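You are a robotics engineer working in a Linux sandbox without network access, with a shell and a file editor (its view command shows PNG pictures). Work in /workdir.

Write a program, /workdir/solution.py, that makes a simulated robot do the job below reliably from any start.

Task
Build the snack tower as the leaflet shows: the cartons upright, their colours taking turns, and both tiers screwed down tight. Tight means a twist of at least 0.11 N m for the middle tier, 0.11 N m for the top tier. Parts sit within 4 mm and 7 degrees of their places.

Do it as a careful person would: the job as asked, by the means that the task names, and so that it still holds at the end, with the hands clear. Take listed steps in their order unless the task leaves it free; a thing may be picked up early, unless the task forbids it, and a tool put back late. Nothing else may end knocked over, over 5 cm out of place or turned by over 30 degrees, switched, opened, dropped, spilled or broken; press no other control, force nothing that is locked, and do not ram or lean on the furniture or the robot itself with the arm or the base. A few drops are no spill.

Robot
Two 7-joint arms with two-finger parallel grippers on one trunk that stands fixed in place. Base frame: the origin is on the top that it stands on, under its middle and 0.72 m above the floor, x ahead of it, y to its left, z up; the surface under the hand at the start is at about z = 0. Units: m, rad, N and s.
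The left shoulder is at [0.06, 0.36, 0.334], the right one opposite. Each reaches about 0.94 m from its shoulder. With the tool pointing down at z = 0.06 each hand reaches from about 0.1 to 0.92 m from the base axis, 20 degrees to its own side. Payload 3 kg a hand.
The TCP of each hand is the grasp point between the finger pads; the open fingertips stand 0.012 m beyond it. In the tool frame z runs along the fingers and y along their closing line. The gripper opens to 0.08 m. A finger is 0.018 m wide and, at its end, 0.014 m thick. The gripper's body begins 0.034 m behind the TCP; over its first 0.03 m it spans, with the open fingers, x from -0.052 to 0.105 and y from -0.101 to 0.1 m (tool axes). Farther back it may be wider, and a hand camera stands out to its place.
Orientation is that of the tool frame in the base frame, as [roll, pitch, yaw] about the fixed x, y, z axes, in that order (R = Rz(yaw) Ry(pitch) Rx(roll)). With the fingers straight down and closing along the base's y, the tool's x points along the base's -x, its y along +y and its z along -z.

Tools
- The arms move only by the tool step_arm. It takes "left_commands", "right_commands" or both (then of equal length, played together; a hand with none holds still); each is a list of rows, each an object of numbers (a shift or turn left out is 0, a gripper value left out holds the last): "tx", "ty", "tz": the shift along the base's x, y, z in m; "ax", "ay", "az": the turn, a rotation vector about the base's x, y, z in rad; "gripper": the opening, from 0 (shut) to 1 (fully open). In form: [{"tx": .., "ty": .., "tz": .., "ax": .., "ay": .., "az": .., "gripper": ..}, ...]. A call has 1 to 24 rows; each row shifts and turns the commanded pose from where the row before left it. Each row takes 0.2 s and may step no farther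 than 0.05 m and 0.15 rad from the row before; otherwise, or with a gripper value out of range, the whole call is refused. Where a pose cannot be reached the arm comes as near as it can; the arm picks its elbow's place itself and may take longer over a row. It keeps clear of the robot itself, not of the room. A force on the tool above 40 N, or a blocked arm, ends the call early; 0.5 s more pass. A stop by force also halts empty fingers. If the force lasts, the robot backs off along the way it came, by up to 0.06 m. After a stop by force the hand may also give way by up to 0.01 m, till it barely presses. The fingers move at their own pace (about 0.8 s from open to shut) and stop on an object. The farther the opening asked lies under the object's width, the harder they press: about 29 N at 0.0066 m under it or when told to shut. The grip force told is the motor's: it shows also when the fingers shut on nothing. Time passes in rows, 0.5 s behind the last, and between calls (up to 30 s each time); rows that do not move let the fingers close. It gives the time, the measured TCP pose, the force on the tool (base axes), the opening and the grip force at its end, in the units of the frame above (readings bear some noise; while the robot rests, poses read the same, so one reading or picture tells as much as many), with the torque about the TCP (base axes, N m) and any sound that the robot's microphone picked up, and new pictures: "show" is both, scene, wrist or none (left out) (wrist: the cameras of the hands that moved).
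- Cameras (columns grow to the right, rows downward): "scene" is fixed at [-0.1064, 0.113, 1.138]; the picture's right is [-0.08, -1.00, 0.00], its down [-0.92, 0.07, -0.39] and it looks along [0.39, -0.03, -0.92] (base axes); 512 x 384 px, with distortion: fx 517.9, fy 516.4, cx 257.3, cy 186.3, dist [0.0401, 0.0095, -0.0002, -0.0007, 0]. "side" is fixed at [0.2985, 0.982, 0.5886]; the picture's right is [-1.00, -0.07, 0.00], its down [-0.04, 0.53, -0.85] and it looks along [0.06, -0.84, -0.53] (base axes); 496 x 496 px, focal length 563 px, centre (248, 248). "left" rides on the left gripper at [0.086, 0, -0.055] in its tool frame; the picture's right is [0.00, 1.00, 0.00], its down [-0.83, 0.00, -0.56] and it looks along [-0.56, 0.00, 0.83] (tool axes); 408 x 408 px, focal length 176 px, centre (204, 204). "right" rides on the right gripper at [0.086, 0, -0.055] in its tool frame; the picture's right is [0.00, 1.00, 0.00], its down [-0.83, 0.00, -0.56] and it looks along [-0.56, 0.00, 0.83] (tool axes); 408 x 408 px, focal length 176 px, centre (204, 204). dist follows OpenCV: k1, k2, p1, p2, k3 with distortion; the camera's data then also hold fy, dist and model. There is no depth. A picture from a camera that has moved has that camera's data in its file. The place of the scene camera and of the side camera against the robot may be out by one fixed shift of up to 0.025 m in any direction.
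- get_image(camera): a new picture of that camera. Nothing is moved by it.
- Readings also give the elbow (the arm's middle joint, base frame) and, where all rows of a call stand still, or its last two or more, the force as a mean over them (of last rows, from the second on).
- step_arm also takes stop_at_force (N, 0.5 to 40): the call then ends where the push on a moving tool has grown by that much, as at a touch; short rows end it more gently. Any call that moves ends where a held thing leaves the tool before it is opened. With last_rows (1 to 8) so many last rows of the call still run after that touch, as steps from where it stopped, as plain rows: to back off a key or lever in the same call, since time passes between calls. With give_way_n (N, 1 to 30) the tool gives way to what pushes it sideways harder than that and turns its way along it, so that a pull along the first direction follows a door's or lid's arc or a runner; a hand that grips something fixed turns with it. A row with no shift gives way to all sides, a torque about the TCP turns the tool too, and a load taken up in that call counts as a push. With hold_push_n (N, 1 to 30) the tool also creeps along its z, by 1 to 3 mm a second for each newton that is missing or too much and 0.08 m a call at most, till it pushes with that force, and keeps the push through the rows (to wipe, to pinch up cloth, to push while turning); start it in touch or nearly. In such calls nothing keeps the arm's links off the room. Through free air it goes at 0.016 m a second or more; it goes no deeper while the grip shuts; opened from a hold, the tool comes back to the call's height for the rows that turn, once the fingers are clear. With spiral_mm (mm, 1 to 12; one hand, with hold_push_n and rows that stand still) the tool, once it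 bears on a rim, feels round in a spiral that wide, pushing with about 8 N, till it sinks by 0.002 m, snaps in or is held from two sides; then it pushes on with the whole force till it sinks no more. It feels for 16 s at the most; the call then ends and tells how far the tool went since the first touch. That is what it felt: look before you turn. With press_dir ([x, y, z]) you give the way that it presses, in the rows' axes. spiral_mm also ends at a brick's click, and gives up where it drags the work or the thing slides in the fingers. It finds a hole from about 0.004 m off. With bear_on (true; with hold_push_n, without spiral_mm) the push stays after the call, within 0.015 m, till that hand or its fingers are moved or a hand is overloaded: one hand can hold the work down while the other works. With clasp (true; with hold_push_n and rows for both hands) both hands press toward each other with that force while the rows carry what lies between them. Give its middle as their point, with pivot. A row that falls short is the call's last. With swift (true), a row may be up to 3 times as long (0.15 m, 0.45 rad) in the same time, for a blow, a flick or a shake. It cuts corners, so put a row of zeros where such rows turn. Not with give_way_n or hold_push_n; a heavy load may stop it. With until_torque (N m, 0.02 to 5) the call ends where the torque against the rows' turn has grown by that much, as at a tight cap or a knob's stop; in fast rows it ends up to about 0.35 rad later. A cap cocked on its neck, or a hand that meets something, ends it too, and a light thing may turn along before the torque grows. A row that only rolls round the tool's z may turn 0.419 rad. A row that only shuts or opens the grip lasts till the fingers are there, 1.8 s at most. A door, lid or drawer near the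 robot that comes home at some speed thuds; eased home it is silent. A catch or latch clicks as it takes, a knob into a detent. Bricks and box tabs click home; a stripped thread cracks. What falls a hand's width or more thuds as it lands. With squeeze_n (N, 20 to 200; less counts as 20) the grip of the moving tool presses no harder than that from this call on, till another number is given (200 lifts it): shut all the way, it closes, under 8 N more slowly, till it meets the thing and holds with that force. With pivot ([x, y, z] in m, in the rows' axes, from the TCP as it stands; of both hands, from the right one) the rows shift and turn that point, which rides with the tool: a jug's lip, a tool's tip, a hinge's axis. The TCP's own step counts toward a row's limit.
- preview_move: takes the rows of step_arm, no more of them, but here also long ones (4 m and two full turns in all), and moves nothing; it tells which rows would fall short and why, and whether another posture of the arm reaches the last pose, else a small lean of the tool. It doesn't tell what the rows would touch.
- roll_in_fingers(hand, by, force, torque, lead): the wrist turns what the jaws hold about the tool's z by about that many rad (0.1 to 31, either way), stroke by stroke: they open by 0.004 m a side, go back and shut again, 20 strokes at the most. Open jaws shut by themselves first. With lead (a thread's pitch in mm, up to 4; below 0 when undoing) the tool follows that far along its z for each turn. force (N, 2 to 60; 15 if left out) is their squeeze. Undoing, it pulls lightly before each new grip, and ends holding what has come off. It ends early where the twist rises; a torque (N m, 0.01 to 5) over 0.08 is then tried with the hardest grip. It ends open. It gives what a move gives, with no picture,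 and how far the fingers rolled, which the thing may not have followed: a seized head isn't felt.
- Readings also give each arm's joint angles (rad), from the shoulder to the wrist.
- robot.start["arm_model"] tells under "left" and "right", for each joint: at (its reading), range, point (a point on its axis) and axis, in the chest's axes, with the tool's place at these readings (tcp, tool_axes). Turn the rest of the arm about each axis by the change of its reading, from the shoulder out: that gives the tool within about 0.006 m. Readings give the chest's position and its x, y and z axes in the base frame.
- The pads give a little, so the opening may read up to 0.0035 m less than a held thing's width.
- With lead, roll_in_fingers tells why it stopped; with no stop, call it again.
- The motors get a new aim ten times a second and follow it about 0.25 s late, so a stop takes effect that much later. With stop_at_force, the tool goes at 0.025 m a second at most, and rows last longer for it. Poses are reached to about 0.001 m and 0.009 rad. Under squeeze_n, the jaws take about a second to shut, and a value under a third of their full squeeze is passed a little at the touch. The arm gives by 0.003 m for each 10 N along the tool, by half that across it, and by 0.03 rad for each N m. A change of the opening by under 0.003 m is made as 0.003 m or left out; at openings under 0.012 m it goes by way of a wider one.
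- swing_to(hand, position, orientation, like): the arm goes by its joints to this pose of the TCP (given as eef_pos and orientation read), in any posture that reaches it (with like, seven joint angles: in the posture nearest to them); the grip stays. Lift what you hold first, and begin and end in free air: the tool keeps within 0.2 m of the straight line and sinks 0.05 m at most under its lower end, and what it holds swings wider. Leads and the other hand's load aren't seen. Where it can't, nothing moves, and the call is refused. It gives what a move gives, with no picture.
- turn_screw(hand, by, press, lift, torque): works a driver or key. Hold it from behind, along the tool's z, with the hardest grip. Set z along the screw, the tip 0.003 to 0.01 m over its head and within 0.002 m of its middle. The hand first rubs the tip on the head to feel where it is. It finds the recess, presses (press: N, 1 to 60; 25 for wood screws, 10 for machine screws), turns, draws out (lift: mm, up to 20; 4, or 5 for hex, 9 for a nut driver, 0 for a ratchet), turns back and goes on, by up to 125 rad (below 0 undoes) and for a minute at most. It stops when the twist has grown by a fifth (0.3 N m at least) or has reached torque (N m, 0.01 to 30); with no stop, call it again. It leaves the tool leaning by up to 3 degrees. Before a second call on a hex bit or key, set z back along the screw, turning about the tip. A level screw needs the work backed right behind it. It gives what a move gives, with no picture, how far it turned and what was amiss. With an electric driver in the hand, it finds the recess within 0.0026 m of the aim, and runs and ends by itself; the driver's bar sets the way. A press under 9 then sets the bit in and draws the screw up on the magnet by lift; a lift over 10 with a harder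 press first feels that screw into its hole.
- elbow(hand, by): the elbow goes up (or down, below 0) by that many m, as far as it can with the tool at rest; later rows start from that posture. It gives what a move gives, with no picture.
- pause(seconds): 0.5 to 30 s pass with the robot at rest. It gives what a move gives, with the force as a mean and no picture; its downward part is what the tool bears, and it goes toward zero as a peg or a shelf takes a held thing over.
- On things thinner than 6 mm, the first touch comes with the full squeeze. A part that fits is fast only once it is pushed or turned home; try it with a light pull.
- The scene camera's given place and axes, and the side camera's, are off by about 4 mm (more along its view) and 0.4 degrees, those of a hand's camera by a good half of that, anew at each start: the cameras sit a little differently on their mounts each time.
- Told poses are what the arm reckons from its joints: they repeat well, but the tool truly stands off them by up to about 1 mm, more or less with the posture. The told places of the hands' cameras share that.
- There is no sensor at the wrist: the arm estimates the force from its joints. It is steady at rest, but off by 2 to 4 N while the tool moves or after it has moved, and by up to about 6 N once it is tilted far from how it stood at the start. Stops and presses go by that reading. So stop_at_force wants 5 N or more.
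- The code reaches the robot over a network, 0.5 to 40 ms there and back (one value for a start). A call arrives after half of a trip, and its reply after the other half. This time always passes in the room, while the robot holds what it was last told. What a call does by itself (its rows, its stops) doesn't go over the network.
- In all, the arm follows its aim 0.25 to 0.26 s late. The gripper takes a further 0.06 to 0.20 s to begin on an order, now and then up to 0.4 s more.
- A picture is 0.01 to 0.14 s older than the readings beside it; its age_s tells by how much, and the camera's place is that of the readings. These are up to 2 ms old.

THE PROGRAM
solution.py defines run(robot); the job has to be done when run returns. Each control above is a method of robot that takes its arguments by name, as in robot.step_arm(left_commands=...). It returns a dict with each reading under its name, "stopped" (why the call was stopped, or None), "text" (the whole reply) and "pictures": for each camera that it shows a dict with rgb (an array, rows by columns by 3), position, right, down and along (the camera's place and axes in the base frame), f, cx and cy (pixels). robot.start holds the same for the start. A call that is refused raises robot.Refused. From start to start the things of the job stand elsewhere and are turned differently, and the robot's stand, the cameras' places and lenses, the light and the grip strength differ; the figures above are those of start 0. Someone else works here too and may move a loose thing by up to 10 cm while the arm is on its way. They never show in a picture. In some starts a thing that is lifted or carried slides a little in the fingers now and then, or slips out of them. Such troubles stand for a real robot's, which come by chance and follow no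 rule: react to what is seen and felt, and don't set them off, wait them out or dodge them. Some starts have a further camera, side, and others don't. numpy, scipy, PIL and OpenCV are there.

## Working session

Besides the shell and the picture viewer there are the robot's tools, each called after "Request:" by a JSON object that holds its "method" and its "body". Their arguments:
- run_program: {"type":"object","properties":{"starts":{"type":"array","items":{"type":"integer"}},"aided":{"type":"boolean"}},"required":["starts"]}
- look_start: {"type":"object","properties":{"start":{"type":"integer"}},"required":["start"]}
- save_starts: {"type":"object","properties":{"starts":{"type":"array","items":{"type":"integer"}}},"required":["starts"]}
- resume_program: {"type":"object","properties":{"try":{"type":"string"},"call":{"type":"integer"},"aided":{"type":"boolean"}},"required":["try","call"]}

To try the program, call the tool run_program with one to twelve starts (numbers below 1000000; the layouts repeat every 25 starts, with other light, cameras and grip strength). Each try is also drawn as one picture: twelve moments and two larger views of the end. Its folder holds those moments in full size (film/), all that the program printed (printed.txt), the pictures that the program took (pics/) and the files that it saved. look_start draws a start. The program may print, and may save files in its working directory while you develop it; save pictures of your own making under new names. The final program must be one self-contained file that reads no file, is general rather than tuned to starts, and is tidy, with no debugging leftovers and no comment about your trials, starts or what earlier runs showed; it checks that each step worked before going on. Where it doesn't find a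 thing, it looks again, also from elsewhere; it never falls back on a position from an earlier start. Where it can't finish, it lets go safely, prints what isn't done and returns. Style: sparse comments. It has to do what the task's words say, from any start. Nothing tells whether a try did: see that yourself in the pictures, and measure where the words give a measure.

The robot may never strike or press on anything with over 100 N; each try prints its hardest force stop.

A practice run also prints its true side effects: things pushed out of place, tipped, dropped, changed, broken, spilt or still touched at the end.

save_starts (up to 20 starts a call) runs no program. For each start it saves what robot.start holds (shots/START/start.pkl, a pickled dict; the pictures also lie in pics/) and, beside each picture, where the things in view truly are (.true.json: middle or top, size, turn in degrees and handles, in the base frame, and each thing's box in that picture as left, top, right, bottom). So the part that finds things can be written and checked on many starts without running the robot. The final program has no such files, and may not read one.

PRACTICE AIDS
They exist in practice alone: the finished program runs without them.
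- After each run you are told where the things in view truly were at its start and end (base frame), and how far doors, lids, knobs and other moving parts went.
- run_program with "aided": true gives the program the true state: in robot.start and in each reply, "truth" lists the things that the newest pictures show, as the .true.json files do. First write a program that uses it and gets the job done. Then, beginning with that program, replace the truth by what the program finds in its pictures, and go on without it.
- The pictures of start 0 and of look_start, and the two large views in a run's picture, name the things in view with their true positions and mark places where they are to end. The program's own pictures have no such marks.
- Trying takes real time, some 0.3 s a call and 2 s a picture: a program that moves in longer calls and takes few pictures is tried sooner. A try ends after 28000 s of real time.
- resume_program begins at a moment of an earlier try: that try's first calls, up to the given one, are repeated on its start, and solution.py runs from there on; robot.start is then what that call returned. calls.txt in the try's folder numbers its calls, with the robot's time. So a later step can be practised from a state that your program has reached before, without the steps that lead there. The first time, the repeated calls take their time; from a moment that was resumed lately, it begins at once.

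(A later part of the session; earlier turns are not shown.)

```bash
cd /workdir; cut -c1-600 runs/020_start1/out.txt
```

```text
NO [ 0.71 -0.4   0.    2.35  0.    1.2  -3.49] from [-0.75 -0.08  0.49  2.8   2.7  -0.41 -3.1 ] swing_to was refused: it found no way there; nothing moved
NO [-0.02 -0.24  0.24  2.57  1.35  0.4  -3.3 ] from [-0.75 -0.08  0.49  2.8   2.7  -0.41 -3.1 ] swing_to was refused: it found no way there; nothing moved
NO [-0.17 -0.21  0.29  2.62  1.62  0.24 -3.26] from [-0.75 -0.08  0.49  2.8   2.7  -0.41 -3.1 ] swing_to was refused: it found no way there; nothing moved
   3 563.7 swin r dq 0.05 e(0.1 -0.4 -0.4) q[-0.4 -0.2  0.4  2.7  2.  -0.  -3.2] z202.4 w19.8 
OK [-0.39 -0.16  0.37  2.68  2.02 -0.01 -3.2 ]
   4 566.2 swin r dq 0.02 e(0.5 -0.0 0.1) q[ 0.2 -0.3  0.2  2.5  1.   0.6 -3.3] z328.6 w19.8 
   5 568.3 swin r dq 0.01 e(-0.0 -0.6 0.1) q[ 0.7 -0.4 -0.   2.3 -0.   1.2 -3.5] z384.5 w19.8 
OK [ 0.71 -0.4   0.    2.35  0.    1.2  -3.49]
   6 571.7 swin r dq 0.05 e(0.4 0.1 -0.6) q[ 0.6 -0.3  0.   2.1  0.   1.4 -1.5] z441.4 w19.8 
OK [ 0.6 -0.3  0.   2.1  0.   1.4 -1.5]
   7 574.0 swin r dq 0.01 e(0.3 0.1 0.0) q[ 0.7 -0.8 -0.2  2.8  1.2  0.9 -1.6] z398.7 w19.8 
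OK [ 0.67 -0.75 -0.21  2.8   1.18  0.9  -1.65]
NO [ 0.99 -0.88  0.16  2.81 -0.12  1.09  1.15] from [ 0.66 -0.75 -0.2   2.8   1.18  0.91 -1.65] swing_to was refused: it found no way there; nothing moved
   8 576.7 swin r dq 0.01 e(-0.2 0.1 -0.4) q[ 0.8 -0.8 -0.   2.8  0.5  1.  -0.3] z355.4 w19.8 
OK [ 0.83 -0.82 -0.02  2.81  0.53  1.   -0.25]
   9 578.4 swin r dq 0.00 e(-0.5 -0.2 -0.6) q[ 0.8 -0.8 -0.1  2.8  0.8  1.  -0.9] z376.1 w19.8 
OK [ 0.75 -0.79 -0.11  2.81  0.85  0.95 -0.95]
   10 580.0 swin r dq 0.01 e(-0.0 -0.1 -0.2) q[ 0.8 -0.8 -0.   2.8  0.5  1.  -0.2] z355.6 w19.8 
OK [ 0.83 -0.82 -0.02  2.81  0.53  1.   -0.25]
   11 581.7 swin r dq 0.02 e(0.3 -0.2 -0.2) q[ 0.9 -0.8  0.   2.8  0.2  1.   0.5] z343.8 w19.8 
OK [ 0.91 -0.85  0.07  2.81  0.2   1.04  0.45]
   12 582.9 swin r dq 0.02 e(-0.0 -0.5 -0.1) q[ 0.9 -0.9  0.1  2.8  0.1  1.1  0.8] z343.7 w19.8 
OK [ 0.95 -0.87  0.11  2.81  0.05  1.07  0.79]
   13 584.1 swin r dq 0.02 e(0.2 -0.5 -0.4) q[ 1.  -0.9  0.2  2.8 -0.1  1.1  1.1] z348.1 w19.8 
OK [ 0.99 -0.88  0.16  2.81 -0.12  1.09  1.15]
   14 586.0 swin r dq 0.01 e(0.8 -0.2 -0.5) q[ 0.6 -0.3  0.   2.1 -0.   1.4  1.1] z441.5 w19.8 
OK [ 0.6 -0.3  0.   2.1  0.   1.4  1.1]
   15 587.9 swin r dq 0.02 e(-0.4 -0.4 0.0) q[ 1.  -0.9  0.2  2.8 -0.1  1.1  1.1] z348.5 w19.8 
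OK [ 0.99 -0.88  0.16  2.81 -0.12  1.09  1.15]
every row is in reach
END ['base', 'hoop', 'middle', 'top', 'teal', 'teal', 'teal', 'red', 'red', 'red', 'pink', 'pink', 'yellow', 'yellow'] real 860 cpu 1
```

```bash
cd /workdir
sed -n '1,120p' src/s1_geom.py | grep -A3 '^def \(nudged\|offset\|level\|heading\|join\|grown\|drum\|raised\|placed\)' | grep -v '^--\|^$'; head -22 src/s1_geom.py
```

```text
def placed(T, p):
    T = T.copy()
    T[..., :3, 3] = p
    return T
def offset(goal, start):
    """Shift and rotation vector, in base axes, from one pose to another."""
    spin = Rotation.from_matrix(axes(goal) @ axes(start).swapaxes(-1, -2)).as_rotvec()
    return np.concatenate([pos(goal) - pos(start), spin], -1)
def nudged(T, step):
    out = placed(T, pos(T) + step[:3])
    out[:3, :3] = Rotation.from_rotvec(step[3:]).as_matrix() @ axes(T)
    return out
def heading(T):
    return np.arctan2(T[..., 1, 0], T[..., 0, 0])
def raised(T, by):
    return at(z=by) @ T
def level(T):
    return at(*pos(T)) @ rz(heading(T))
"""Builds the snack tower: big cartons, hoop, middle tier, small cartons, top tier, lollipops."""
import copy
import itertools
from collections import namedtuple

import cv2
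import numpy as np
from scipy import ndimage
from scipy.spatial.transform import Rotation

# ---------------------------------------------------------------- geometry

DEG = np.pi / 180
UP = np.array([0.0, 0.0, 1.0])
DOWN = np.diag([-1.0, 1.0, -1.0, 1.0])


def turn(axis, angle):
    angle = np.asarray(angle, float)
    i, j = (axis + 1) % 3, (axis + 2) % 3
    T = np.zeros(angle.shape + (4, 4))
    T[..., axis, axis] = T[..., 3, 3] = 1
```

```bash
cd /workdir && wc -l src/*.py && cat src/s9_job.py
```

```text
  228 src/s1_geom.py
  137 src/s2_models.py
  166 src/s3_vision.py
  280 src/s4_find.py
  114 src/s5_arm.py
  294 src/s6_plan.py
  318 src/s7_scene.py
   88 src/s8_robot.py
  338 src/s9_job.py
 1963 total


# ---------------------------------------------------------------- the job

# Places over the table (x, y, z, yaw and tilt in degrees) from which both hands take their first look.
SURVEY = {'left': [(0.36, 0.52, 0.25, -25, 15), (0.48, 0.45, 0.27, -100, 15), (0.46, 0.27, 0.27, -170, 8),
                   (0.38, 0.33, 0.25, -85, 25), (0.32, 0.17, 0.25, 0, 17), (0.45, 0.10, 0.27, 70, 17)],
          'right': [(0.33, -0.02, 0.25, 20, 15), (0.46, -0.10, 0.27, 95, 15), (0.45, -0.22, 0.27, 165, 5),
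                    (0.42, -0.28, 0.27, 90, 0), (0.39, -0.30, 0.25, 5, 17), (0.36, -0.31, 0.23, -60, 25)]}
# How freely things other than cartons turn about the tool's axes between the pads.
SWAY = {'lollipop': 0.2, 'hoop': (0.05, 0.08, 0.03), 'middle': (0.02, 0.1, 0.2), 'top': (0.02, 0.1, 0.2)}
# The hoop's way over the cartons, far side first: its middle's shift from the hand, its rise and its dip.
HOOKING = ((0.016, 0.03, 12), (0.016, 0, 12), (0.004, 0, 12), (0, 0, 5), (0, -0.006, 3))
THREAD_TURN, TWIST = 6 * np.pi, 0.3


class Job:
    def __init__(self, robot):
        self.arms, self.scene = Arms(robot), Scene()
        self.hand, self.aim = 'right', None
        self.held = self.hold = self.settled_hold = self.grasp = None
        self.misses = 0

    # Moving

    def carried(self, hand):
        load = moved(self.held.shape.solids, self.hold) if self.held else join()
        return join(hand_at(np.eye(4), self.arms.width(hand)), load)

    def travel(self, hand, q):
        if hand != self.hand:
            self.travel(self.hand, np.r_[PARKED[:6], np.clip(self.arms.q(self.hand)[6], -1.8, 0.3)])
            self.hand = hand
        space = Space(hand, self.scene.obstacles(self.held), self.arms.q(OTHER[hand]))
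        way = space.route(self.arms.q(hand), q, self.carried(hand))
        if way is None:
            raise Setback('no free way')
        for via in way:
            self.arms.swing(hand, via)

    def swing_near(self, visit, T):
        path = follow(self.hand, visit.q, T)
        if path is None:
            raise Setback('out of reach')
        self.arms.swing(self.hand, path[-1])

    def let_go(self, visit):
        self.arms.grip(self.hand, visit.opening)
        self.held = None
        self.arms.step({self.hand: self.arms.tool(self.hand) @ visit.back}, 0.012)
        self.arms.swing(self.hand, np.r_[visit.empty_hover[:6], visit.empty_hover[6] + self.arms.q(self.hand)[6] - visit.q[6]]
                        if visit.kind in TIERS else visit.empty_hover)

    # Looking

    def survey(self):
        shots = {hand: [] for hand in HANDS}
        for places in zip(*SURVEY.values()):
            goals = [at(x, y, z) @ rz(yaw * DEG) @ ry(tilt * DEG) @ DOWN for x, y, z, yaw, tilt in places]
            self.arms.step(dict(zip(SURVEY, goals)), 0.08, 0.25, swift=True)
            for hand in HANDS:
                shots[hand].append(self.arms.picture(hand))
        views = {hand: [view for _, view in shots[hand]] for hand in HANDS}
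        every = views['left'] + views['right']
        for hand in HANDS:
            self.calibrate(hand, camera_skew([picture for picture, _ in shots[hand]], self.arms.width(hand)), views[hand])
        self.scene.find_missing(every)
        small = [thing for thing in self.scene.things if thing.shape.radius < 0.15]
        for hand in HANDS * 2:
            self.calibrate(hand, inv(MOUNT) @ camera_twist(small, views[hand]) @ MOUNT @ self.arms.skew[hand], views[hand])
        for thing in small:
            if not thing.seated:
                self.scene.refine(thing)
        self.scene.things = [thing for thing in self.scene.things if thing.quality > 0.55 or thing not in small]
        self.scene.find_missing(every)
        self.travel('left', self.arms.q('left'))
        self.search(every, 6)

    def calibrate(self, hand, skew, views):
        self.arms.skew[hand] = skew
        for view in views:
            view.T = view.tool @ MOUNT @ skew

    def look(self, target=None):
        """Takes a picture, checks the scene against it and measures the held thing and a target."""
        view = self.arms.picture(self.hand)[1]
        if self.held:
            self.measure_hold(view)
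            view.blockers = join(view.blockers, grown(self.held.solids, 0.002))
        if target:
            self.scene.refine(target, view)
        self.scene.check(view, self.held, target)
        return view

    def look_at(self, points, weights, views):
        hands = [self.hand] if self.held else [self.hand, OTHER[self.hand]]
        found = best_outlook(self.scene.obstacles(self.held), {hand: self.carried(hand) for hand in hands}, points, weights, views)
        if found:
            self.travel(*found)
        return self.look()

    def search(self, views, most):
        """Looks from ever other places, first where things were last, till none is missing."""
        scene = self.scene
        table = np.stack(mesh(np.arange(0.12, 0.66, 0.06), scene.left_edge() - np.arange(0.03, TABLE_WIDTH, 0.06), [0.02]), 1)
        for _ in range(most):
            if not scene.missing():
                break
            lost = np.array([pos(raised(thing.T, 0.01)) for thing in scene.things if thing.doubted]).reshape(-1, 3)
            near = np.exp(-0.5 * (norm((table[:, None] - lost)[..., :2]) / 0.08) ** 2).sum(1)
            views = views + [self.look_at(np.vstack([table, lost]), np.r_[near + 0.01, np.full(len(lost), 5)], views)]
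            if len(views) >= 3:
                scene.find_missing(views, self.held)
            if len(lost) and not any(thing.doubted for thing in scene.things):
                break
        scene.things = [thing for thing in scene.things if not thing.doubted or thing.seated or thing.kind not in STEP_OF]
        for thing in scene.things:
            thing.doubted = False

    def measure_hold(self, view):
        """Finds how the thing sits in the fingers: as it did, unless the picture clearly shows it slid."""
        def fit(shape, T, shift, spin):
            to_base = np.kron(np.eye(2), axes(view.tool))
            weight = to_base @ spread_of((shift, 0.0005, shift), np.minimum(spin, sway)) @ to_base.T
            return fit_pose(shape, T, [view], others, (6, 4, 2.5, 1.5)[2 * (shift < 0.001):], T, weight) + (shape,)

        def best(fits):
            return max(fits, key=lambda found: found[1])

        thing, others, before = self.held, self.scene.solids(self.held), view.tool @ self.settled_hold
        sway = SWAY.get(thing.kind, (0.01, 0.1, 0.015))
        shapes = [thing.shape]
        if thing.kind == 'hoop':
            shapes = [squashed(thing.shape, inv(self.settled_hold), share) for share in np.linspace(0.8, 1, 15)]
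        T, quality, shape = best(fit(shape, before, 0.0007, 0.02 + 0.1 * (thing.kind == 'lollipop')) for shape in shapes)
        guesses = [T, view.tool @ self.hold]
        if quality < 0.55:
            x, z, pitch = mesh([-0.006, 0, 0.006], [-0.006, 0, 0.006, 0.012], np.arange(-36, 37, 9) * DEG)
            guesses += list(view.tool @ at(x, 0, z) @ ry(pitch) @ self.settled_hold)
        slid = best(fit(shape, guess, 0.003, 0.2) for guess in guesses)
        if slid[1] > max(quality + 0.1, 0.4):
            T, quality = slid[:2]
            self.settled_hold = inv(view.tool) @ T
        thing.T, thing.quality = T if quality > 0.25 else before, quality
        self.hold = inv(view.tool) @ thing.T
        if thing.kind == 'hoop' and quality < 0.35:
            self.lose_held()
            raise Setback('the hoop is not in the hand')

    def lose_held(self):
        thing, self.held = self.held, None
        thing.T = placed(thing.T, pos(self.arms.tool(self.hand) @ self.hold) * (1, 1, 0) + 0.02 * UP)
        thing.doubted, thing.views, thing.right_way_up = True, [], 0.0

    # Handling

    def approach(self, thing, visit):
        """Brings the open fingers round a thing, looking twice on the way; gives the pose aimed at."""
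        planned, self.aim = thing.T, (visit.hand, visit.tool)

        def aim():
            self.look(thing)
            change = offset(thing.T, planned)
            if any(other.doubted for other in self.scene.things) or norm(change[:3]) > 0.005 or norm(change[3:]) > 0.12:
                raise Setback('things are not where they were')
            spin = rz(change[5] * (thing.kind in CARTONS))
            T = at(*pos(thing.T)) @ spin @ at(*-pos(planned)) @ visit.tool
            if clearance(hand_at(T[None], [visit.opening]), self.scene.obstacles(thing))[0] < 0:
                raise Setback('no room for the fingers')
            return T

        self.travel(visit.hand, visit.empty_hover)
        self.arms.grip(self.hand, visit.opening)
        self.swing_near(visit, aim() @ visit.back)
        T = aim()
        for _ in range(2):
            if self.arms.feel(self.hand, T @ visit.back, T) < 0.003:
                return T
        self.let_go(visit)
        thing.doubted = True
        raise Setback('the fingers met something')

    def pick(self, move):
        thing, visit = move.thing, move.start
        T = self.approach(thing, visit)
        if thing.kind == 'hoop':
            self.arms.grip(self.hand, HOOP_GAP, squeeze=200)
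        else:
            self.arms.grip(self.hand, 0)
        if not -0.005 < self.arms.width(self.hand) - visit.grasp['width'] < 0.003:
            self.let_go(visit)
            thing.doubted = True
            raise Setback('the grasp missed')
        tool = self.arms.tool(self.hand)
        self.held, self.grasp, self.misses = thing, visit.grasp, 0
        self.hold = self.settled_hold = at(*pos(inv(tool) @ T) * (1, 0, 1)) @ inv(visit.grasp['T'])
        if thing.kind == 'hoop':
            tool = dipped(raised(tool, 0.001), tool, thing.T, -CANT)
            self.arms.step({self.hand: tool}, 0.01, 0.03)
        if stopped := self.arms.step({self.hand: raised(tool, visit.lift)}, 0.01):
            raise Setback(stopped)
        self.arms.swing(self.hand, visit.laden_hover)
        self.look()

    def plan_put(self, seat=True):
        grasps = np.array([self.grasp, self.grasp])
        grasps['T'][0], grasps['cost'] = inv(self.hold), (0, 1)
        slid = offset(self.hold @ self.grasp['T'], np.eye(4))
        source = InHand(self.hand, grasps[:1 + (norm(slid[:3]) < 0.003 and norm(slid[3:]) < 0.1)])
        return seat and self.scene.to_seat(self.held, source, 7) or self.scene.aside(self.held, source)

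    def put(self, move):
        thing, visit, step = move.thing, move.end, STEP_OF[move.thing.kind]
        carrier = self.scene.carrier(thing.kind) if move.purpose == 'seat' else None
        planned, self.aim = carrier and carrier.T, (visit.hand, visit.tool)
        trial = rz(2.4 * self.misses)[:3, 0] * 0.0005 * max(self.misses - 1, 0)

        def aim():
            self.look(carrier)
            goal = carrier.T @ inv(planned) @ visit.T if carrier else visit.T
            if thing.kind not in CARTONS:
                goal = goal @ rz(heading(inv(goal) @ visit.tool @ self.hold))
            change = offset(goal @ inv(self.hold), visit.tool)
            if any(other.doubted for other in self.scene.things) or norm(change[:3]) > 0.007 or norm(change[3:]) > 0.17:
                raise Setback('things are not where they were')
            return at(*trial) @ raised(goal, 0.0007) @ inv(self.hold)

        self.travel(self.hand, visit.laden_hover)
        self.swing_near(visit, raised(aim(), visit.lift))
        entry = (step.entry - step.release if carrier else 0) + 0.005
        T = aim()
        if carrier and thing.kind == 'hoop':
            self.hook(T @ self.hold)
        elif not self.arms.step({self.hand: raised(T, entry)}, 0.006):
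            self.arms.feel(self.hand, raised(T, entry), T)
        self.look()
        if thing.T[2, 3] - visit.T[2, 3] > 0.0045 or lean(inv(visit.T) @ thing.T) > 0.17:
            self.misses += 1
            if carrier or self.misses < 10:
                self.arms.step({self.hand: raised(T, visit.lift)}, 0.01)
                raise Setback('it did not go in')
        if carrier and thing.kind in TIERS:
            self.held, thing.seated = None, True
            return self.screw(thing, visit)
        thing.T = raised(placed(thing.T, pos(T @ self.hold)), visit.T[2, 3] - (T @ self.hold)[2, 3] - (step.release if carrier else 0))
        thing.views, thing.times_set_aside = [], thing.times_set_aside + (not carrier)
        thing.T = level(thing.T) if carrier else thing.T
        self.let_go(visit)
        self.look(thing)
        if not thing.doubted:
            self.scene.try_seat(thing)

    def hook(self, goal):
        far = unit(pos(goal - goal @ inv(self.hold)) * (1, 1, 0))
        for shift, rise, dip in HOOKING:
            T = at(*shift * far + rise * UP) @ dipped(goal, goal @ inv(self.hold), goal, dip * DEG) @ inv(self.hold)
            if self.arms.step({self.hand: T}, 0.005, 0.05, stop_at_force=8):
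                break

    def screw(self, tier, visit):
        """Turns a gripped tier down in strokes till it resists with the full twist."""
        arms, hand = self.arms, self.hand
        first, last = np.sort(np.array([LOWEST[6], HIGHEST[6]]) * SENSE[hand][6]) + (0.3, -0.3)
        axis, turned, holds = pos(self.scene.carrier(tier.kind).T), 0.0, 0
        for _ in range(16):
            before = arms.q(hand)[6] * SENSE[hand][6]
            if last - before < 0.5:
                tool = arms.tool(hand)
                arms.grip(hand, visit.grasp['width'] + 0.014)
                back = (before - first) // (np.pi / 6) * np.pi / 6
                arms.play(hand, [{'az': back / 13}] * 13)
                arms.step({hand: at(*axis[:2], tool[2, 3]) @ rz(heading(tool @ DOWN) + back) @ DOWN}, 0.01)
                arms.grip(hand, 0)
                before = arms.q(hand)[6] * SENSE[hand][6]
            brisk = turned < THREAD_TURN - 2.5
            arc = min(last - before, THREAD_TURN - 2 - turned if brisk else 2.4)
            count = int(arc / (0.4 if brisk else 0.11)) + 1
            stopped = arms.play(hand, [{'az': -arc / count}] * count, hold_push_n=4, until_torque=TWIST)
            gained = arms.q(hand)[6] * SENSE[hand][6] - before
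            turned, holds = turned + gained, holds + 1 if stopped else 0
            if holds >= 2:
                tier.tight = True
                break
        self.let_go(visit)
        self.settle_tier(tier)

    def settle_tier(self, tier):
        """Finds how a tier and the tower under it stand after the turning."""
        view = self.arms.picture(self.hand)[1]
        tier.seated, tier.views = False, [view]
        tier.T = self.scene.carrier(tier.kind).T @ STEP_OF[tier.kind].seats[0]
        self.scene.find_tower([view], self.scene.of('base')[0].T @ rz(np.arange(-40, 11, 5) * DEG))
        for _ in range(2):
            tier.T = with_best_heading(tier)
            self.scene.refine(tier, view)
        self.scene.try_seat(tier)

    def push(self, move):
        T = self.approach(move.thing, move.start)
        way = pos(move.end.T - move.start.T)
        left = self.arms.feel(self.hand, T, at(*way + 0.004 * unit(way)) @ T, 10)
        move.thing.T, move.thing.doubted = at(*way - left * unit(way)) @ move.thing.T, True
        self.arms.step({self.hand: at(*-0.004 * unit(way)) @ self.arms.tool(self.hand)}, 0.01)
        self.let_go(move.end if left < norm(way) / 2 else move.start)

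    def advance(self):
        """Does the next piece of work; tells whether there was any that could be done."""
        scene = self.scene
        if any(thing.doubted for thing in scene.things):
            self.search([], 9)
        if self.held:
            move = self.plan_put(seat=self.misses < 7)
            if move:
                self.put(move)
            return bool(move)
        if scene.step() is None:
            return False
        if not scene.loose(scene.step().kinds):
            self.search([], 14)
        move = scene.step() and scene.next_move()
        if move:
            (self.push if move.purpose == 'push' else self.pick)(move)
        return bool(move)

    def build(self):
        self.survey()
        for _ in range(110):
            try:
                if not self.advance():
                    break
            except Setback as setback:
                self.scene.mishaps += [self.aim] if self.aim else []
                if self.held and ('left the tool' in str(setback) or self.arms.width(self.hand) < self.grasp['width'] - 0.008):
                    self.lose_held()


def run(robot):
    Job(robot).build()
```

```bash
cd /workdir && cat src/s8_robot.py src/s7_scene.py
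```

```text
# ---------------------------------------------------------------- driving the robot

class Setback(Exception):
    """A step went otherwise than planned; the job goes on from what is seen next."""


class Arms:
    def __init__(self, robot):
        self.robot, self.reading = robot, dict(robot.start)
        self.bias = {hand: np.zeros(6) for hand in HANDS}
        self.skew = {hand: np.eye(4) for hand in HANDS}

    def call(self, name, **arguments):
        try:
            reply = getattr(self.robot, name)(**arguments)
        except self.robot.Refused as refusal:
            raise Setback(f'{name} was refused: {refusal}') from None
        self.reading.update(reply)
        return reply.get('stopped')

    def play(self, hand, rows, **options):
        return self.call('step_arm', **{f'{hand}_commands': rows}, **options)

    def q(self, hand):
        return np.array(self.reading[f'{hand}_joint angles'])

    def width(self, hand):
        return self.reading[f'{hand}_width']

    def told(self, hand):
        roll, pitch, yaw = self.reading[f'{hand}_orientation']
        return at(*self.reading[f'{hand}_eef_pos']) @ rz(yaw) @ ry(pitch) @ rx(roll)

    def tool(self, hand):
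        """The tool's pose as its camera's data have it."""
        return nudged(self.told(hand), self.bias[hand])

    def picture(self, hand):
        self.call('get_image', camera=hand)
        picture, other = self.reading['pictures'][hand], OTHER[hand]
        blockers = join(moved(grown(hand_solids(self.width(hand))[:6], 0.002), self.tool(hand)), *FOOT.values(),
                        arm_solids(other, self.q(other)[None], hand_solids(self.width(other)))[0])
        view = View(picture, blockers, self.skew[hand])
        self.bias[hand] = offset(view.tool, self.told(hand))
        return picture, view

    def step(self, goals, shift, spin=0.1, **options):
        """Straight moves of one hand or both in rows of at most that size; tells why they stopped, if they did."""
        ways = {hand: offset(goal, self.tool(hand)) for hand, goal in goals.items()}
        count = max(int(max(norm(way[:3]) / shift, norm(way[3:]) / spin)) + 1 for way in ways.values())
        for left in range(count, 0, -24):
            rows = {f'{hand}_commands': [row(way / count)] * min(left, 24) for hand, way in ways.items()}
            if stopped := self.call('step_arm', **rows, **options):
                return stopped
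        return None

    def feel(self, hand, start, goal, force=6.0):
        """Gets onto the line between two poses and creeps along it till its end or a touch; gives the way left."""
        way, direction = offset(goal, self.tool(hand)), unit(pos(goal - start))
        along = np.r_[direction * (way[:3] @ direction), 0, 0, 0]
        count = int(np.clip(norm(along) / 0.0028 + 1, 1, 22))
        rows = [row((way - along) / 2)] * 2 + [row(along / count)] * count
        self.play(hand, rows, stop_at_force=force)
        return pos(goal - self.tool(hand)) @ direction

    def grip(self, hand, width, squeeze=20):
        if width == 0 or abs(width - self.width(hand)) > 0.001:
            self.play(hand, [{'gripper': float(np.clip(width / 0.08, 0, 1))}], squeeze_n=squeeze)

    def swing(self, hand, q):
        """Goes to a posture by the joints, in pieces whose paths stay near a straight line."""
        start = self.q(hand)
        path = pos(tool_at(hand, np.linspace(start, q, 13)))
        if norm(path - np.linspace(path[0], path[-1], 13)).max() > 0.15 or path[:, 2].min() < path[::12, 2].min() - 0.035:
            self.swing(hand, (start + q) / 2)
            return self.swing(hand, q)
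        T = nudged(tool_at(hand, q), -self.bias[hand])
        angles = np.arctan2(T[2, 1], T[2, 2]), -np.arcsin(np.clip(T[2, 0], -1, 1)), heading(T)
        stopped = self.call('swing_to', hand=hand, position=pos(T).tolist(), orientation=list(map(float, angles)), like=q.tolist())
        if stopped or norm(pos(T - self.told(hand))) > 0.01:
            raise Setback(f'a swing fell short: {stopped}')
        return None


def row(step):
    return dict(zip(('tx', 'ty', 'tz', 'ax', 'ay', 'az'), map(float, step)))


# ---------------------------------------------------------------- the scene and what to do next

COUNTS = {'base': 1, 'hoop': 1, 'middle': 1, 'top': 1, 'holder': 1, 'parts board': 1, 'carton board': 1,
          'side table': 1, 'leaflet': 1, 'teal': 3, 'red': 3, 'pink': 2, 'yellow': 2, 'lollipop': 3}
# The parts of a step, what carries them, their seats on it, and how far above a seat they enter and are let go.
Step = namedtuple('Step', 'kinds carrier seats entry release')
STEPS = (Step(('red', 'teal'), 'base', raised(BASE_POCKETS, BIG[2] / 2), POCKET_DEPTH, 0.0),
         Step(('hoop',), 'base', around(6) @ at(z=0.032) @ rz(np.pi), 0.076, 0.0745),
         Step(('middle',), 'base', at(z=[BASE_SEAT]), SCREW, 0.0045),
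         Step(('pink', 'yellow'), 'middle', raised(MIDDLE_POCKETS, SMALL[2] / 2), POCKET_DEPTH, 0.0),
         Step(('top',), 'middle', at(z=[MIDDLE_SEAT]), SCREW, 0.0045),
         Step(('lollipop',), 'top', raised(HOLES, STICK - HOLE_DEPTH), HOLE_DEPTH, 0.007))
STEP_OF = {kind: step for step in STEPS for kind in step.kinds}
TIERS = ('middle', 'top')
FLOORS = {'base': 0.0, 'middle': BASE_SEAT, 'top': BASE_SEAT + MIDDLE_SEAT}
PICK_PLAY, PUT_PLAY = (0.003, 0.008), (0.0025, 0.0045)


def merged(things):
    """One shape of several things, in the frame of the first."""
    shape, edges, count = Shape(things[0].shape.solids), [], 0
    for thing in things:
        T, e = inv(things[0].T) @ thing.T, thing.shape.edges.copy()
        e['p'], e['owner'] = apply(T, e['p']), e['owner'] + count
        for name in ('tangent', 'a', 'b'):
            e[name] = e[name] @ axes(T).T
        edges.append(e)
        count += len(thing.shape.solids)
    shape.solids, shape.edges = moved(solids_of(things), inv(things[0].T)), np.concatenate(edges)
    shape.radius = norm(shape.edges['p']).max() + HEAD
    return shape


class Scene:
    def __init__(self):
        self.things, self.mishaps = [], []

    def of(self, *kinds):
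        return [thing for thing in self.things if thing.kind in kinds]

    def tower(self):
        return self.of('base') + [thing for thing in self.things if thing.seated]

    def loose(self, kinds=STEP_OF):
        return [thing for thing in self.of(*kinds) if not thing.seated and not thing.doubted]

    def missing(self):
        counts = {kind: count - sum(not thing.doubted for thing in self.of(kind)) for kind, count in COUNTS.items()}
        return {kind: count for kind, count in counts.items() if count}

    def unseated(self, kind):
        return COUNTS[kind] - sum(thing.seated for thing in self.of(kind))

    def step(self):
        return next((step for step in STEPS if any(map(self.unseated, step.kinds))), None)

    def solids(self, *without):
        return solids_of([thing for thing in self.things if thing not in without and not thing.doubted])

    def left_edge(self):
        if self.of('side table'):
            return self.of('side table')[0].T[1, 3]
        ys = [thing.T[1, 3] for thing in self.things]
        return (max(ys) + min(ys) + TABLE_WIDTH) / 2

    def obstacles(self, *without):
        return join(room_solids(self.left_edge()), solids_of([thing for thing in self.things if thing not in without]))

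    def ground(self, points):
        height = np.zeros(points.shape[:-1])
        for board in self.of('parts board', 'carton board'):
            local = np.abs((points - pos(board.T)) @ axes(board.T))
            height[(local < board.shape.solids['half'][0])[..., :2].all(-1)] = BOARD
        return height

    # Keeping up with the pictures

    def find_missing(self, views, held=None):
        if 'base' in self.missing() and len(self.tower()) > 1:
            self.find_tower(views, outline_matches('base', views, join(), 0, [0], count=1)[0] @ around(60))
        for kind, wanted in self.missing().items():
            if kind in CARTONS or kind == 'lollipop':
                found = find_painted(kind, wanted, views, self.solids())
            else:
                found = [(find_round if kind in STEP_OF or kind == 'base' else find_straight)(kind, views, self.solids())]
            for thing in found:
                if thing.quality > (0.45 if thing.shape.radius < 0.15 else 0.25):
                    stale = sorted((old for old in self.of(kind) if old.doubted), key=lambda old: norm(pos(old.T - thing.T)))
                    for old in stale[:1]:
                        thing.times_set_aside = old.times_set_aside
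                        thing.false_alarms = (old.false_alarms + 1) * (norm(pos(old.T - thing.T)) < 0.005)
                    self.things = [old for old in self.things if old not in stale[:1]] + [thing]
        for thing in [thing for kind in STEP_OF for thing in self.loose([kind]) if thing is not held]:
            self.read_print(thing)
            self.try_seat(thing)

    def read_print(self, thing):
        if thing.kind in CARTONS:
            evidence = print_evidence(thing, thing.views, self.solids(thing)) + thing.right_way_up
            thing.T, thing.right_way_up = thing.T @ ry(np.pi * (evidence < 0)), min(abs(evidence), 0.15)

    def find_tower(self, views, guesses):
        tower = self.tower()
        shape, others = merged(tower), self.solids(*tower)
        views = best_views(views, pos(guesses[0]), 3)
        T = max((fit_pose(shape, T, views, others, (4, 2), weight=LEVEL) for T in guesses), key=lambda fit: fit[1])[0]
        T, quality = fit_pose(shape, T, views, others, weight=LEVEL)
        if quality > 0.45:
            self.shift_tower(level(T) @ inv(tower[0].T))
            for thing in tower:
                thing.doubted, thing.views = False, list(views)

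    def shift_tower(self, by):
        for thing in self.tower():
            thing.T = by @ thing.T

    def check(self, view, *without):
        """Doubts the things that a new view should show but doesn't."""
        for thing in self.things:
            if thing in without or thing.shape.radius > 0.15 or norm(pos(thing.T - view.T)) > 0.38:
                continue
            others = self.solids(thing)
            if len(open_edges(view, thing.shape, thing.T, others, 9999)['p']) > 0.2 * len(thing.shape.edges):
                quality = fit_pose(thing.shape, thing.T, [view], others, (4, 2), weight=spread_of(0.001, 0.03))[1]
                thing.false_alarms += thing.doubted and quality >= 0.55
                thing.doubted = quality < (0.55 if thing.doubted else 0.3 / 2 ** thing.false_alarms)
                thing.views = thing.views[-5:] + [view] * (quality > 0.45)

    def refine(self, thing, view=None):
        """Fits a thing to its views, to the latest alone if it has shifted since the others."""
        def fit(views, windows):
            if thing in self.tower():
                prior = raised(thing.T, FLOORS[thing.kind] - thing.T[2, 3])
                return fit_pose(thing.shape, thing.T, views, others, windows, prior, LEVEL)
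            main = thing.solids[:1]
            gap = main['T'][0, 2, 3] - extent(main, UP[None, None])[0, 0] - self.ground(pos(thing.T)[None])[0]
            gap = min([gap] + [off[2] for off in pos(thing.T - self.free_seats(thing.kind)) if norm(off) < 0.008], key=abs)
            weight = spread_of((0.02, 0.02, 0.0005), 0.05) if abs(gap) < 0.0035 else spread_of(0.005, 0.1)
            return fit_pose(thing.shape, thing.T, views, others, windows, raised(thing.T, -gap * (abs(gap) < 0.0035)), weight)

        others = self.solids(thing)
        if view:
            T, quality = fit([view], (7, 4, 2.5, 1.5))
            thing.doubted = quality < 0.4
            if thing.doubted:
                return
            shifted = norm(offset(T, thing.T)[:3]) > 0.0025 or norm(offset(T, thing.T)[3:]) > 0.08
            thing.views = [old for old in thing.views if old is not view and not shifted][-3:] + [view]
            self.set_pose(thing, T)
        T, thing.quality = fit(thing.views, (2.5, 1.5, 1.5))
        self.set_pose(thing, T)
        if thing.kind == 'hoop':
            thing.T = with_best_heading(thing)

    def set_pose(self, thing, T):
        if thing in self.tower():
            self.shift_tower(level(T) @ inv(thing.T))
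        else:
            thing.T = level(T) if thing.kind not in CARTONS and lean(T) < 2 * DEG else T

    # Seats

    def carrier(self, kind):
        return self.of(STEP_OF[kind].carrier)[0]

    def free_seats(self, kind):
        """The seats that a kind of part may take next: colours take turns, and the bow goes before a red carton."""
        step = STEP_OF.get(kind)
        if not step or not any(thing.kind == step.carrier for thing in self.tower()):
            return np.zeros((0, 4, 4))
        seats = self.carrier(kind).T @ step.seats
        free = np.ones(len(seats), bool)
        for thing in self.tower():
            apart = np.arange(len(seats)) - norm(pos(seats @ at(y=-0.06 * (kind == 'hoop')) - thing.T)).argmin()
            if thing.kind in step.kinds:
                free &= (apart != 0) & ((kind not in CARTONS) | (apart % 2 == (thing.kind != kind)))
            if (kind, thing.kind) == ('hoop', 'red'):
                free &= apart % 2 == 0
        return seats[free]

    def try_seat(self, thing):
        for seat in self.free_seats(thing.kind):
            error = inv(seat) @ thing.T
            turned = thing.kind in CARTONS and abs(error[1, 0]) > 0.11
            high = error[2, 3] - 0.005 * (thing.kind in TIERS)
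            if norm(pos(error)[:2]) < (0.007 if thing.kind == 'lollipop' else 0.0045) and -0.008 < high < 0.004:
                if lean(error) < (10 if thing.kind == 'lollipop' else 6) * DEG and not turned:
                    thing.seated, thing.T = True, seat @ rz(heading(error) * (thing.kind not in CARTONS))

    # Choosing a move

    def station(self, thing, grasps, poses, plays, costs=0.0, without=()):
        return Station(thing.kind, grasps, poses, self.obstacles(thing, *without), plays, costs, self.mishaps)

    def source(self, thing, T=None, without=()):
        T = thing.T if T is None else T
        if thing.kind == 'lollipop':
            return self.station(thing, lollipop_grasps(T), T[None], PICK_PLAY, without=without)
        return self.station(thing, GRASPS[thing.kind], alike(thing.kind, T), PICK_PLAY, without=without)

    def grasp_cost(self, thing, T=None, without=(), most=7):
        source = self.source(thing, T, without)
        move = best_move(thing, source, source, most)
        return move.cost if move else np.inf

    def to_seat(self, thing, source, most=np.inf):
        seats = self.free_seats(thing.kind)
        seats = seats[clearance(moved(thing.shape.solids, seats), self.solids(thing, *self.tower())) > 0.001]
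        if STEP_OF[thing.kind] is not self.step() or not len(seats):
            return None
        G = source.grasps['T']
        # A part's foot has to show in the hand's camera, and a tier to turn about the tool's axis.
        costs = 2 * np.maximum(G[:, 2, 0], 0) + np.where(G[:, 2, 0] > (0.1 if thing.kind == 'lollipop' else 0.6), np.inf, 0)
        if thing.kind in TIERS:
            costs = np.where(G[:, 2, 2] < -0.997, 0, np.inf)
        poses = alike(thing.kind, raised(seats, STEP_OF[thing.kind].release))
        move = best_move(thing, source, self.station(thing, source.grasps, poses, PUT_PLAY, costs), most)
        return move and move._replace(purpose='seat')

    def free_spots(self, thing, count=7):
        span = 0.05 if thing.kind == 'lollipop' else thing.shape.radius
        spots = np.stack(mesh(np.arange(0.22, 0.6, 0.02), self.left_edge() - np.arange(0.12, TABLE_WIDTH - 0.15, 0.02), [0]), 1)
        heights = self.ground(spots[:, None] + (span + 0.004) * around(12)[:, :3, 0])
        spots = (spots + heights[:, :1] * UP)[np.ptp(heights, axis=1) == 0]
        others = self.obstacles(thing, *self.of('parts board', 'carton board', 'side table'))[1:]
        room = clearance(moved(drum(span, 0, 0.12), at(*spots.T)), others, 0.09)
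        radius = np.min([norm((spots - pos(T))[:, :2]) for T in SHOULDER.values()], 0)
        costs = 15 * (0.09 - room) + norm(spots - pos(thing.T)) + 10 * np.maximum(0.33 - radius, 0)
        costs, chosen = costs + 50 * (room < 0.005), []
        for k in np.argsort(costs):
            if len(chosen) < count and (norm(spots[chosen] - spots[k]) > 0.09).all():
                chosen.append(k)
        return spots[chosen], np.where(costs < 50, costs, np.inf)[chosen]

    def rests(self, thing, grasps, upright=False):
        """A station of poses at free spots; lying ones cost more where the hand can't lean over their top end."""
        stances = [np.eye(4)]
        if thing.kind in CARTONS:
            stances += [] if upright else list(rx(np.pi / 2) @ around(4))
            stances = [raised(T, np.abs(T[2, :3]) @ CARTONS[thing.kind] / 2) for T in stances]
        if thing.kind == 'lollipop':
            stances = [at(0.02, 0, HEAD) @ ry(82.2 * DEG) @ rz(np.arctan2(thing.T[2, 1], -thing.T[2, 0]))]
        spots, costs = self.free_spots(thing)
        poses = (at(*spots.T)[:, None, None] @ around(12)[:, None] @ np.array(stances)).reshape(-1, 4, 4)
        leaning = at(*pos(poses).T) @ rz(np.arctan2(poses[:, 1, 2], poses[:, 0, 2])) @ at(0.03, 0, 0.03) @ ry(0.8) @ DOWN
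        hemmed_in = clearance(moved(join(SHUT_HAND[6:], ball((0, 0, -0.24), 0.1)), leaning), self.obstacles(thing)) < 0.003
        reach = np.min([np.abs(norm(pos(leaning @ inv(FLANGE) - T)) - 0.5) for T in SHOULDER.values()], 0)
        costs = np.repeat(costs, 12 * len(stances)) + (lean(poses) > 1) * (3 + 4 * hemmed_in + 15 * np.maximum(reach - 0.1, 0))
        return self.station(thing, grasps, poses, PUT_PLAY, costs[:, None])

    def aside(self, thing, source):
        """A move to a free spot, if possible to one from which the thing can go on toward its seat."""
        target, moves = self.rests(thing, source.grasps), []
        while len(moves) < 6 and (move := best_move(thing, source, target)):
            onward = self.source(thing, move.end.T)
            if STEP_OF[thing.kind] is not self.step() or self.to_seat(thing, onward, 4.5):
                return move
            moves.append((move, onward))
            target.ban(move.end.T)
        for move, onward in moves:
            if best_move(thing, onward, self.rests(thing, onward.grasps, upright=True)):
                return move
        return moves[0][0] if moves else None

    def push(self, thing):
        """A straight push with shut fingers to where the thing is easier to grasp."""
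        best, lengths = Move(thing, None, None, 20), np.arange(1, 21) * 0.01
        for way in rz(np.arctan2(thing.T[1, 2], thing.T[0, 2])) @ around(24):
            poses = at(*(lengths[:, None] * way[:3, 0]).T) @ thing.T
            room = clearance(moved(thing.shape.solids[:1], raised(poses, 0.002)), self.obstacles(thing))
            stops = [k for k in (2, 4, 7, 11, 15, 19) if (room > -np.minimum(0.05 * lengths, 0.003) - 0.001)[:k + 1].all()]
            pushers = pusher_poses(thing, way, self.ground(pos(thing.T)[None])[0]) if stops else []
            source = len(pushers) and self.station(thing, pushers, thing.T[None], PUSH_PLAY)
            if not source or not best_move(thing, source, source):
                continue
            for k in stops:
                move = best_move(thing, source, self.station(thing, pushers, poses[k:k + 1], PUSH_PLAY), best.cost - 15 * lengths[k])
                if move and source.spaces[HANDS.index(move.end.hand)].line(move.start.q, move.end.tool, SHUT_HAND) is not None:
                    cost = move.cost + 15 * lengths[k]
                    open_air = clearance(ball(pos(raised(poses[k], 0.1)), 0)[None], source.solids, 0.1)[0]
                    cost += min(self.grasp_cost(thing, poses[k], most=min(7, best.cost - cost)), 13 - 60 * open_air)
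                    best = min(best, move._replace(cost=cost, purpose='push'), key=lambda move: move.cost)
        return best if best.start else None

    def burden(self, thing):
        """How much of the other loose things lies or leans on this one."""
        others = [other for other in self.loose() if other is not thing]
        covered = clearance(moved(thing.shape.solids, raised(thing.T, np.array([0.01, 0.03]))), solids_of(others)).min() < -0.003
        slanted = [other for other in others if other.kind in CARTONS and np.abs(other.T[2, :3]).max() < 0.99]
        return 9 * covered + 2 * (clearance(thing.solids[None], solids_of(slanted))[0] < 0.003)

    def next_move(self):
        due = sorted(self.loose(self.step().kinds), key=self.burden)
        sources = {thing: self.source(thing) for thing in due}
        moves = [self.to_seat(thing, sources[thing]) for thing in due]
        best = min(filter(None, moves), default=None,
                   key=lambda move: move.cost + self.burden(move.thing) - 1.5 * (lean(move.thing.T) > 0.5))
        if best and best.cost + self.burden(best.thing) < 6.5:
            return best
        for thing in due:
            if self.burden(thing) < 9 and np.isfinite(self.grasp_cost(thing)) and thing.times_set_aside < 2:
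                if move := self.aside(thing, sources[thing]):
                    return move
        return best or next(filter(None, map(self.make_room, due)), None)

    def make_room(self, thing):
        """A move that frees a thing: of a neighbour if those are what is in the way, else a push."""
        hemmed_in = self.burden(thing) >= 9 or not np.isfinite(self.grasp_cost(thing))
        around_it = thing.solids if hemmed_in else solids_of(self.tower())
        near = {other: clearance(around_it[None], other.solids, 0.1)[0] for other in self.loose() if other is not thing}
        near = [other for other in sorted(near, key=near.get) if near[other] < 0.1 and other.times_set_aside < 3]
        if np.isfinite(self.grasp_cost(thing, without=near)):
            for other in sorted(near, key=lambda other: np.isinf(self.grasp_cost(thing, without=[other]))):
                if move := self.aside(other, self.source(other)):
                    return move
        return (self.push(thing) if hemmed_in else None) or self.aside(thing, self.source(thing))
```

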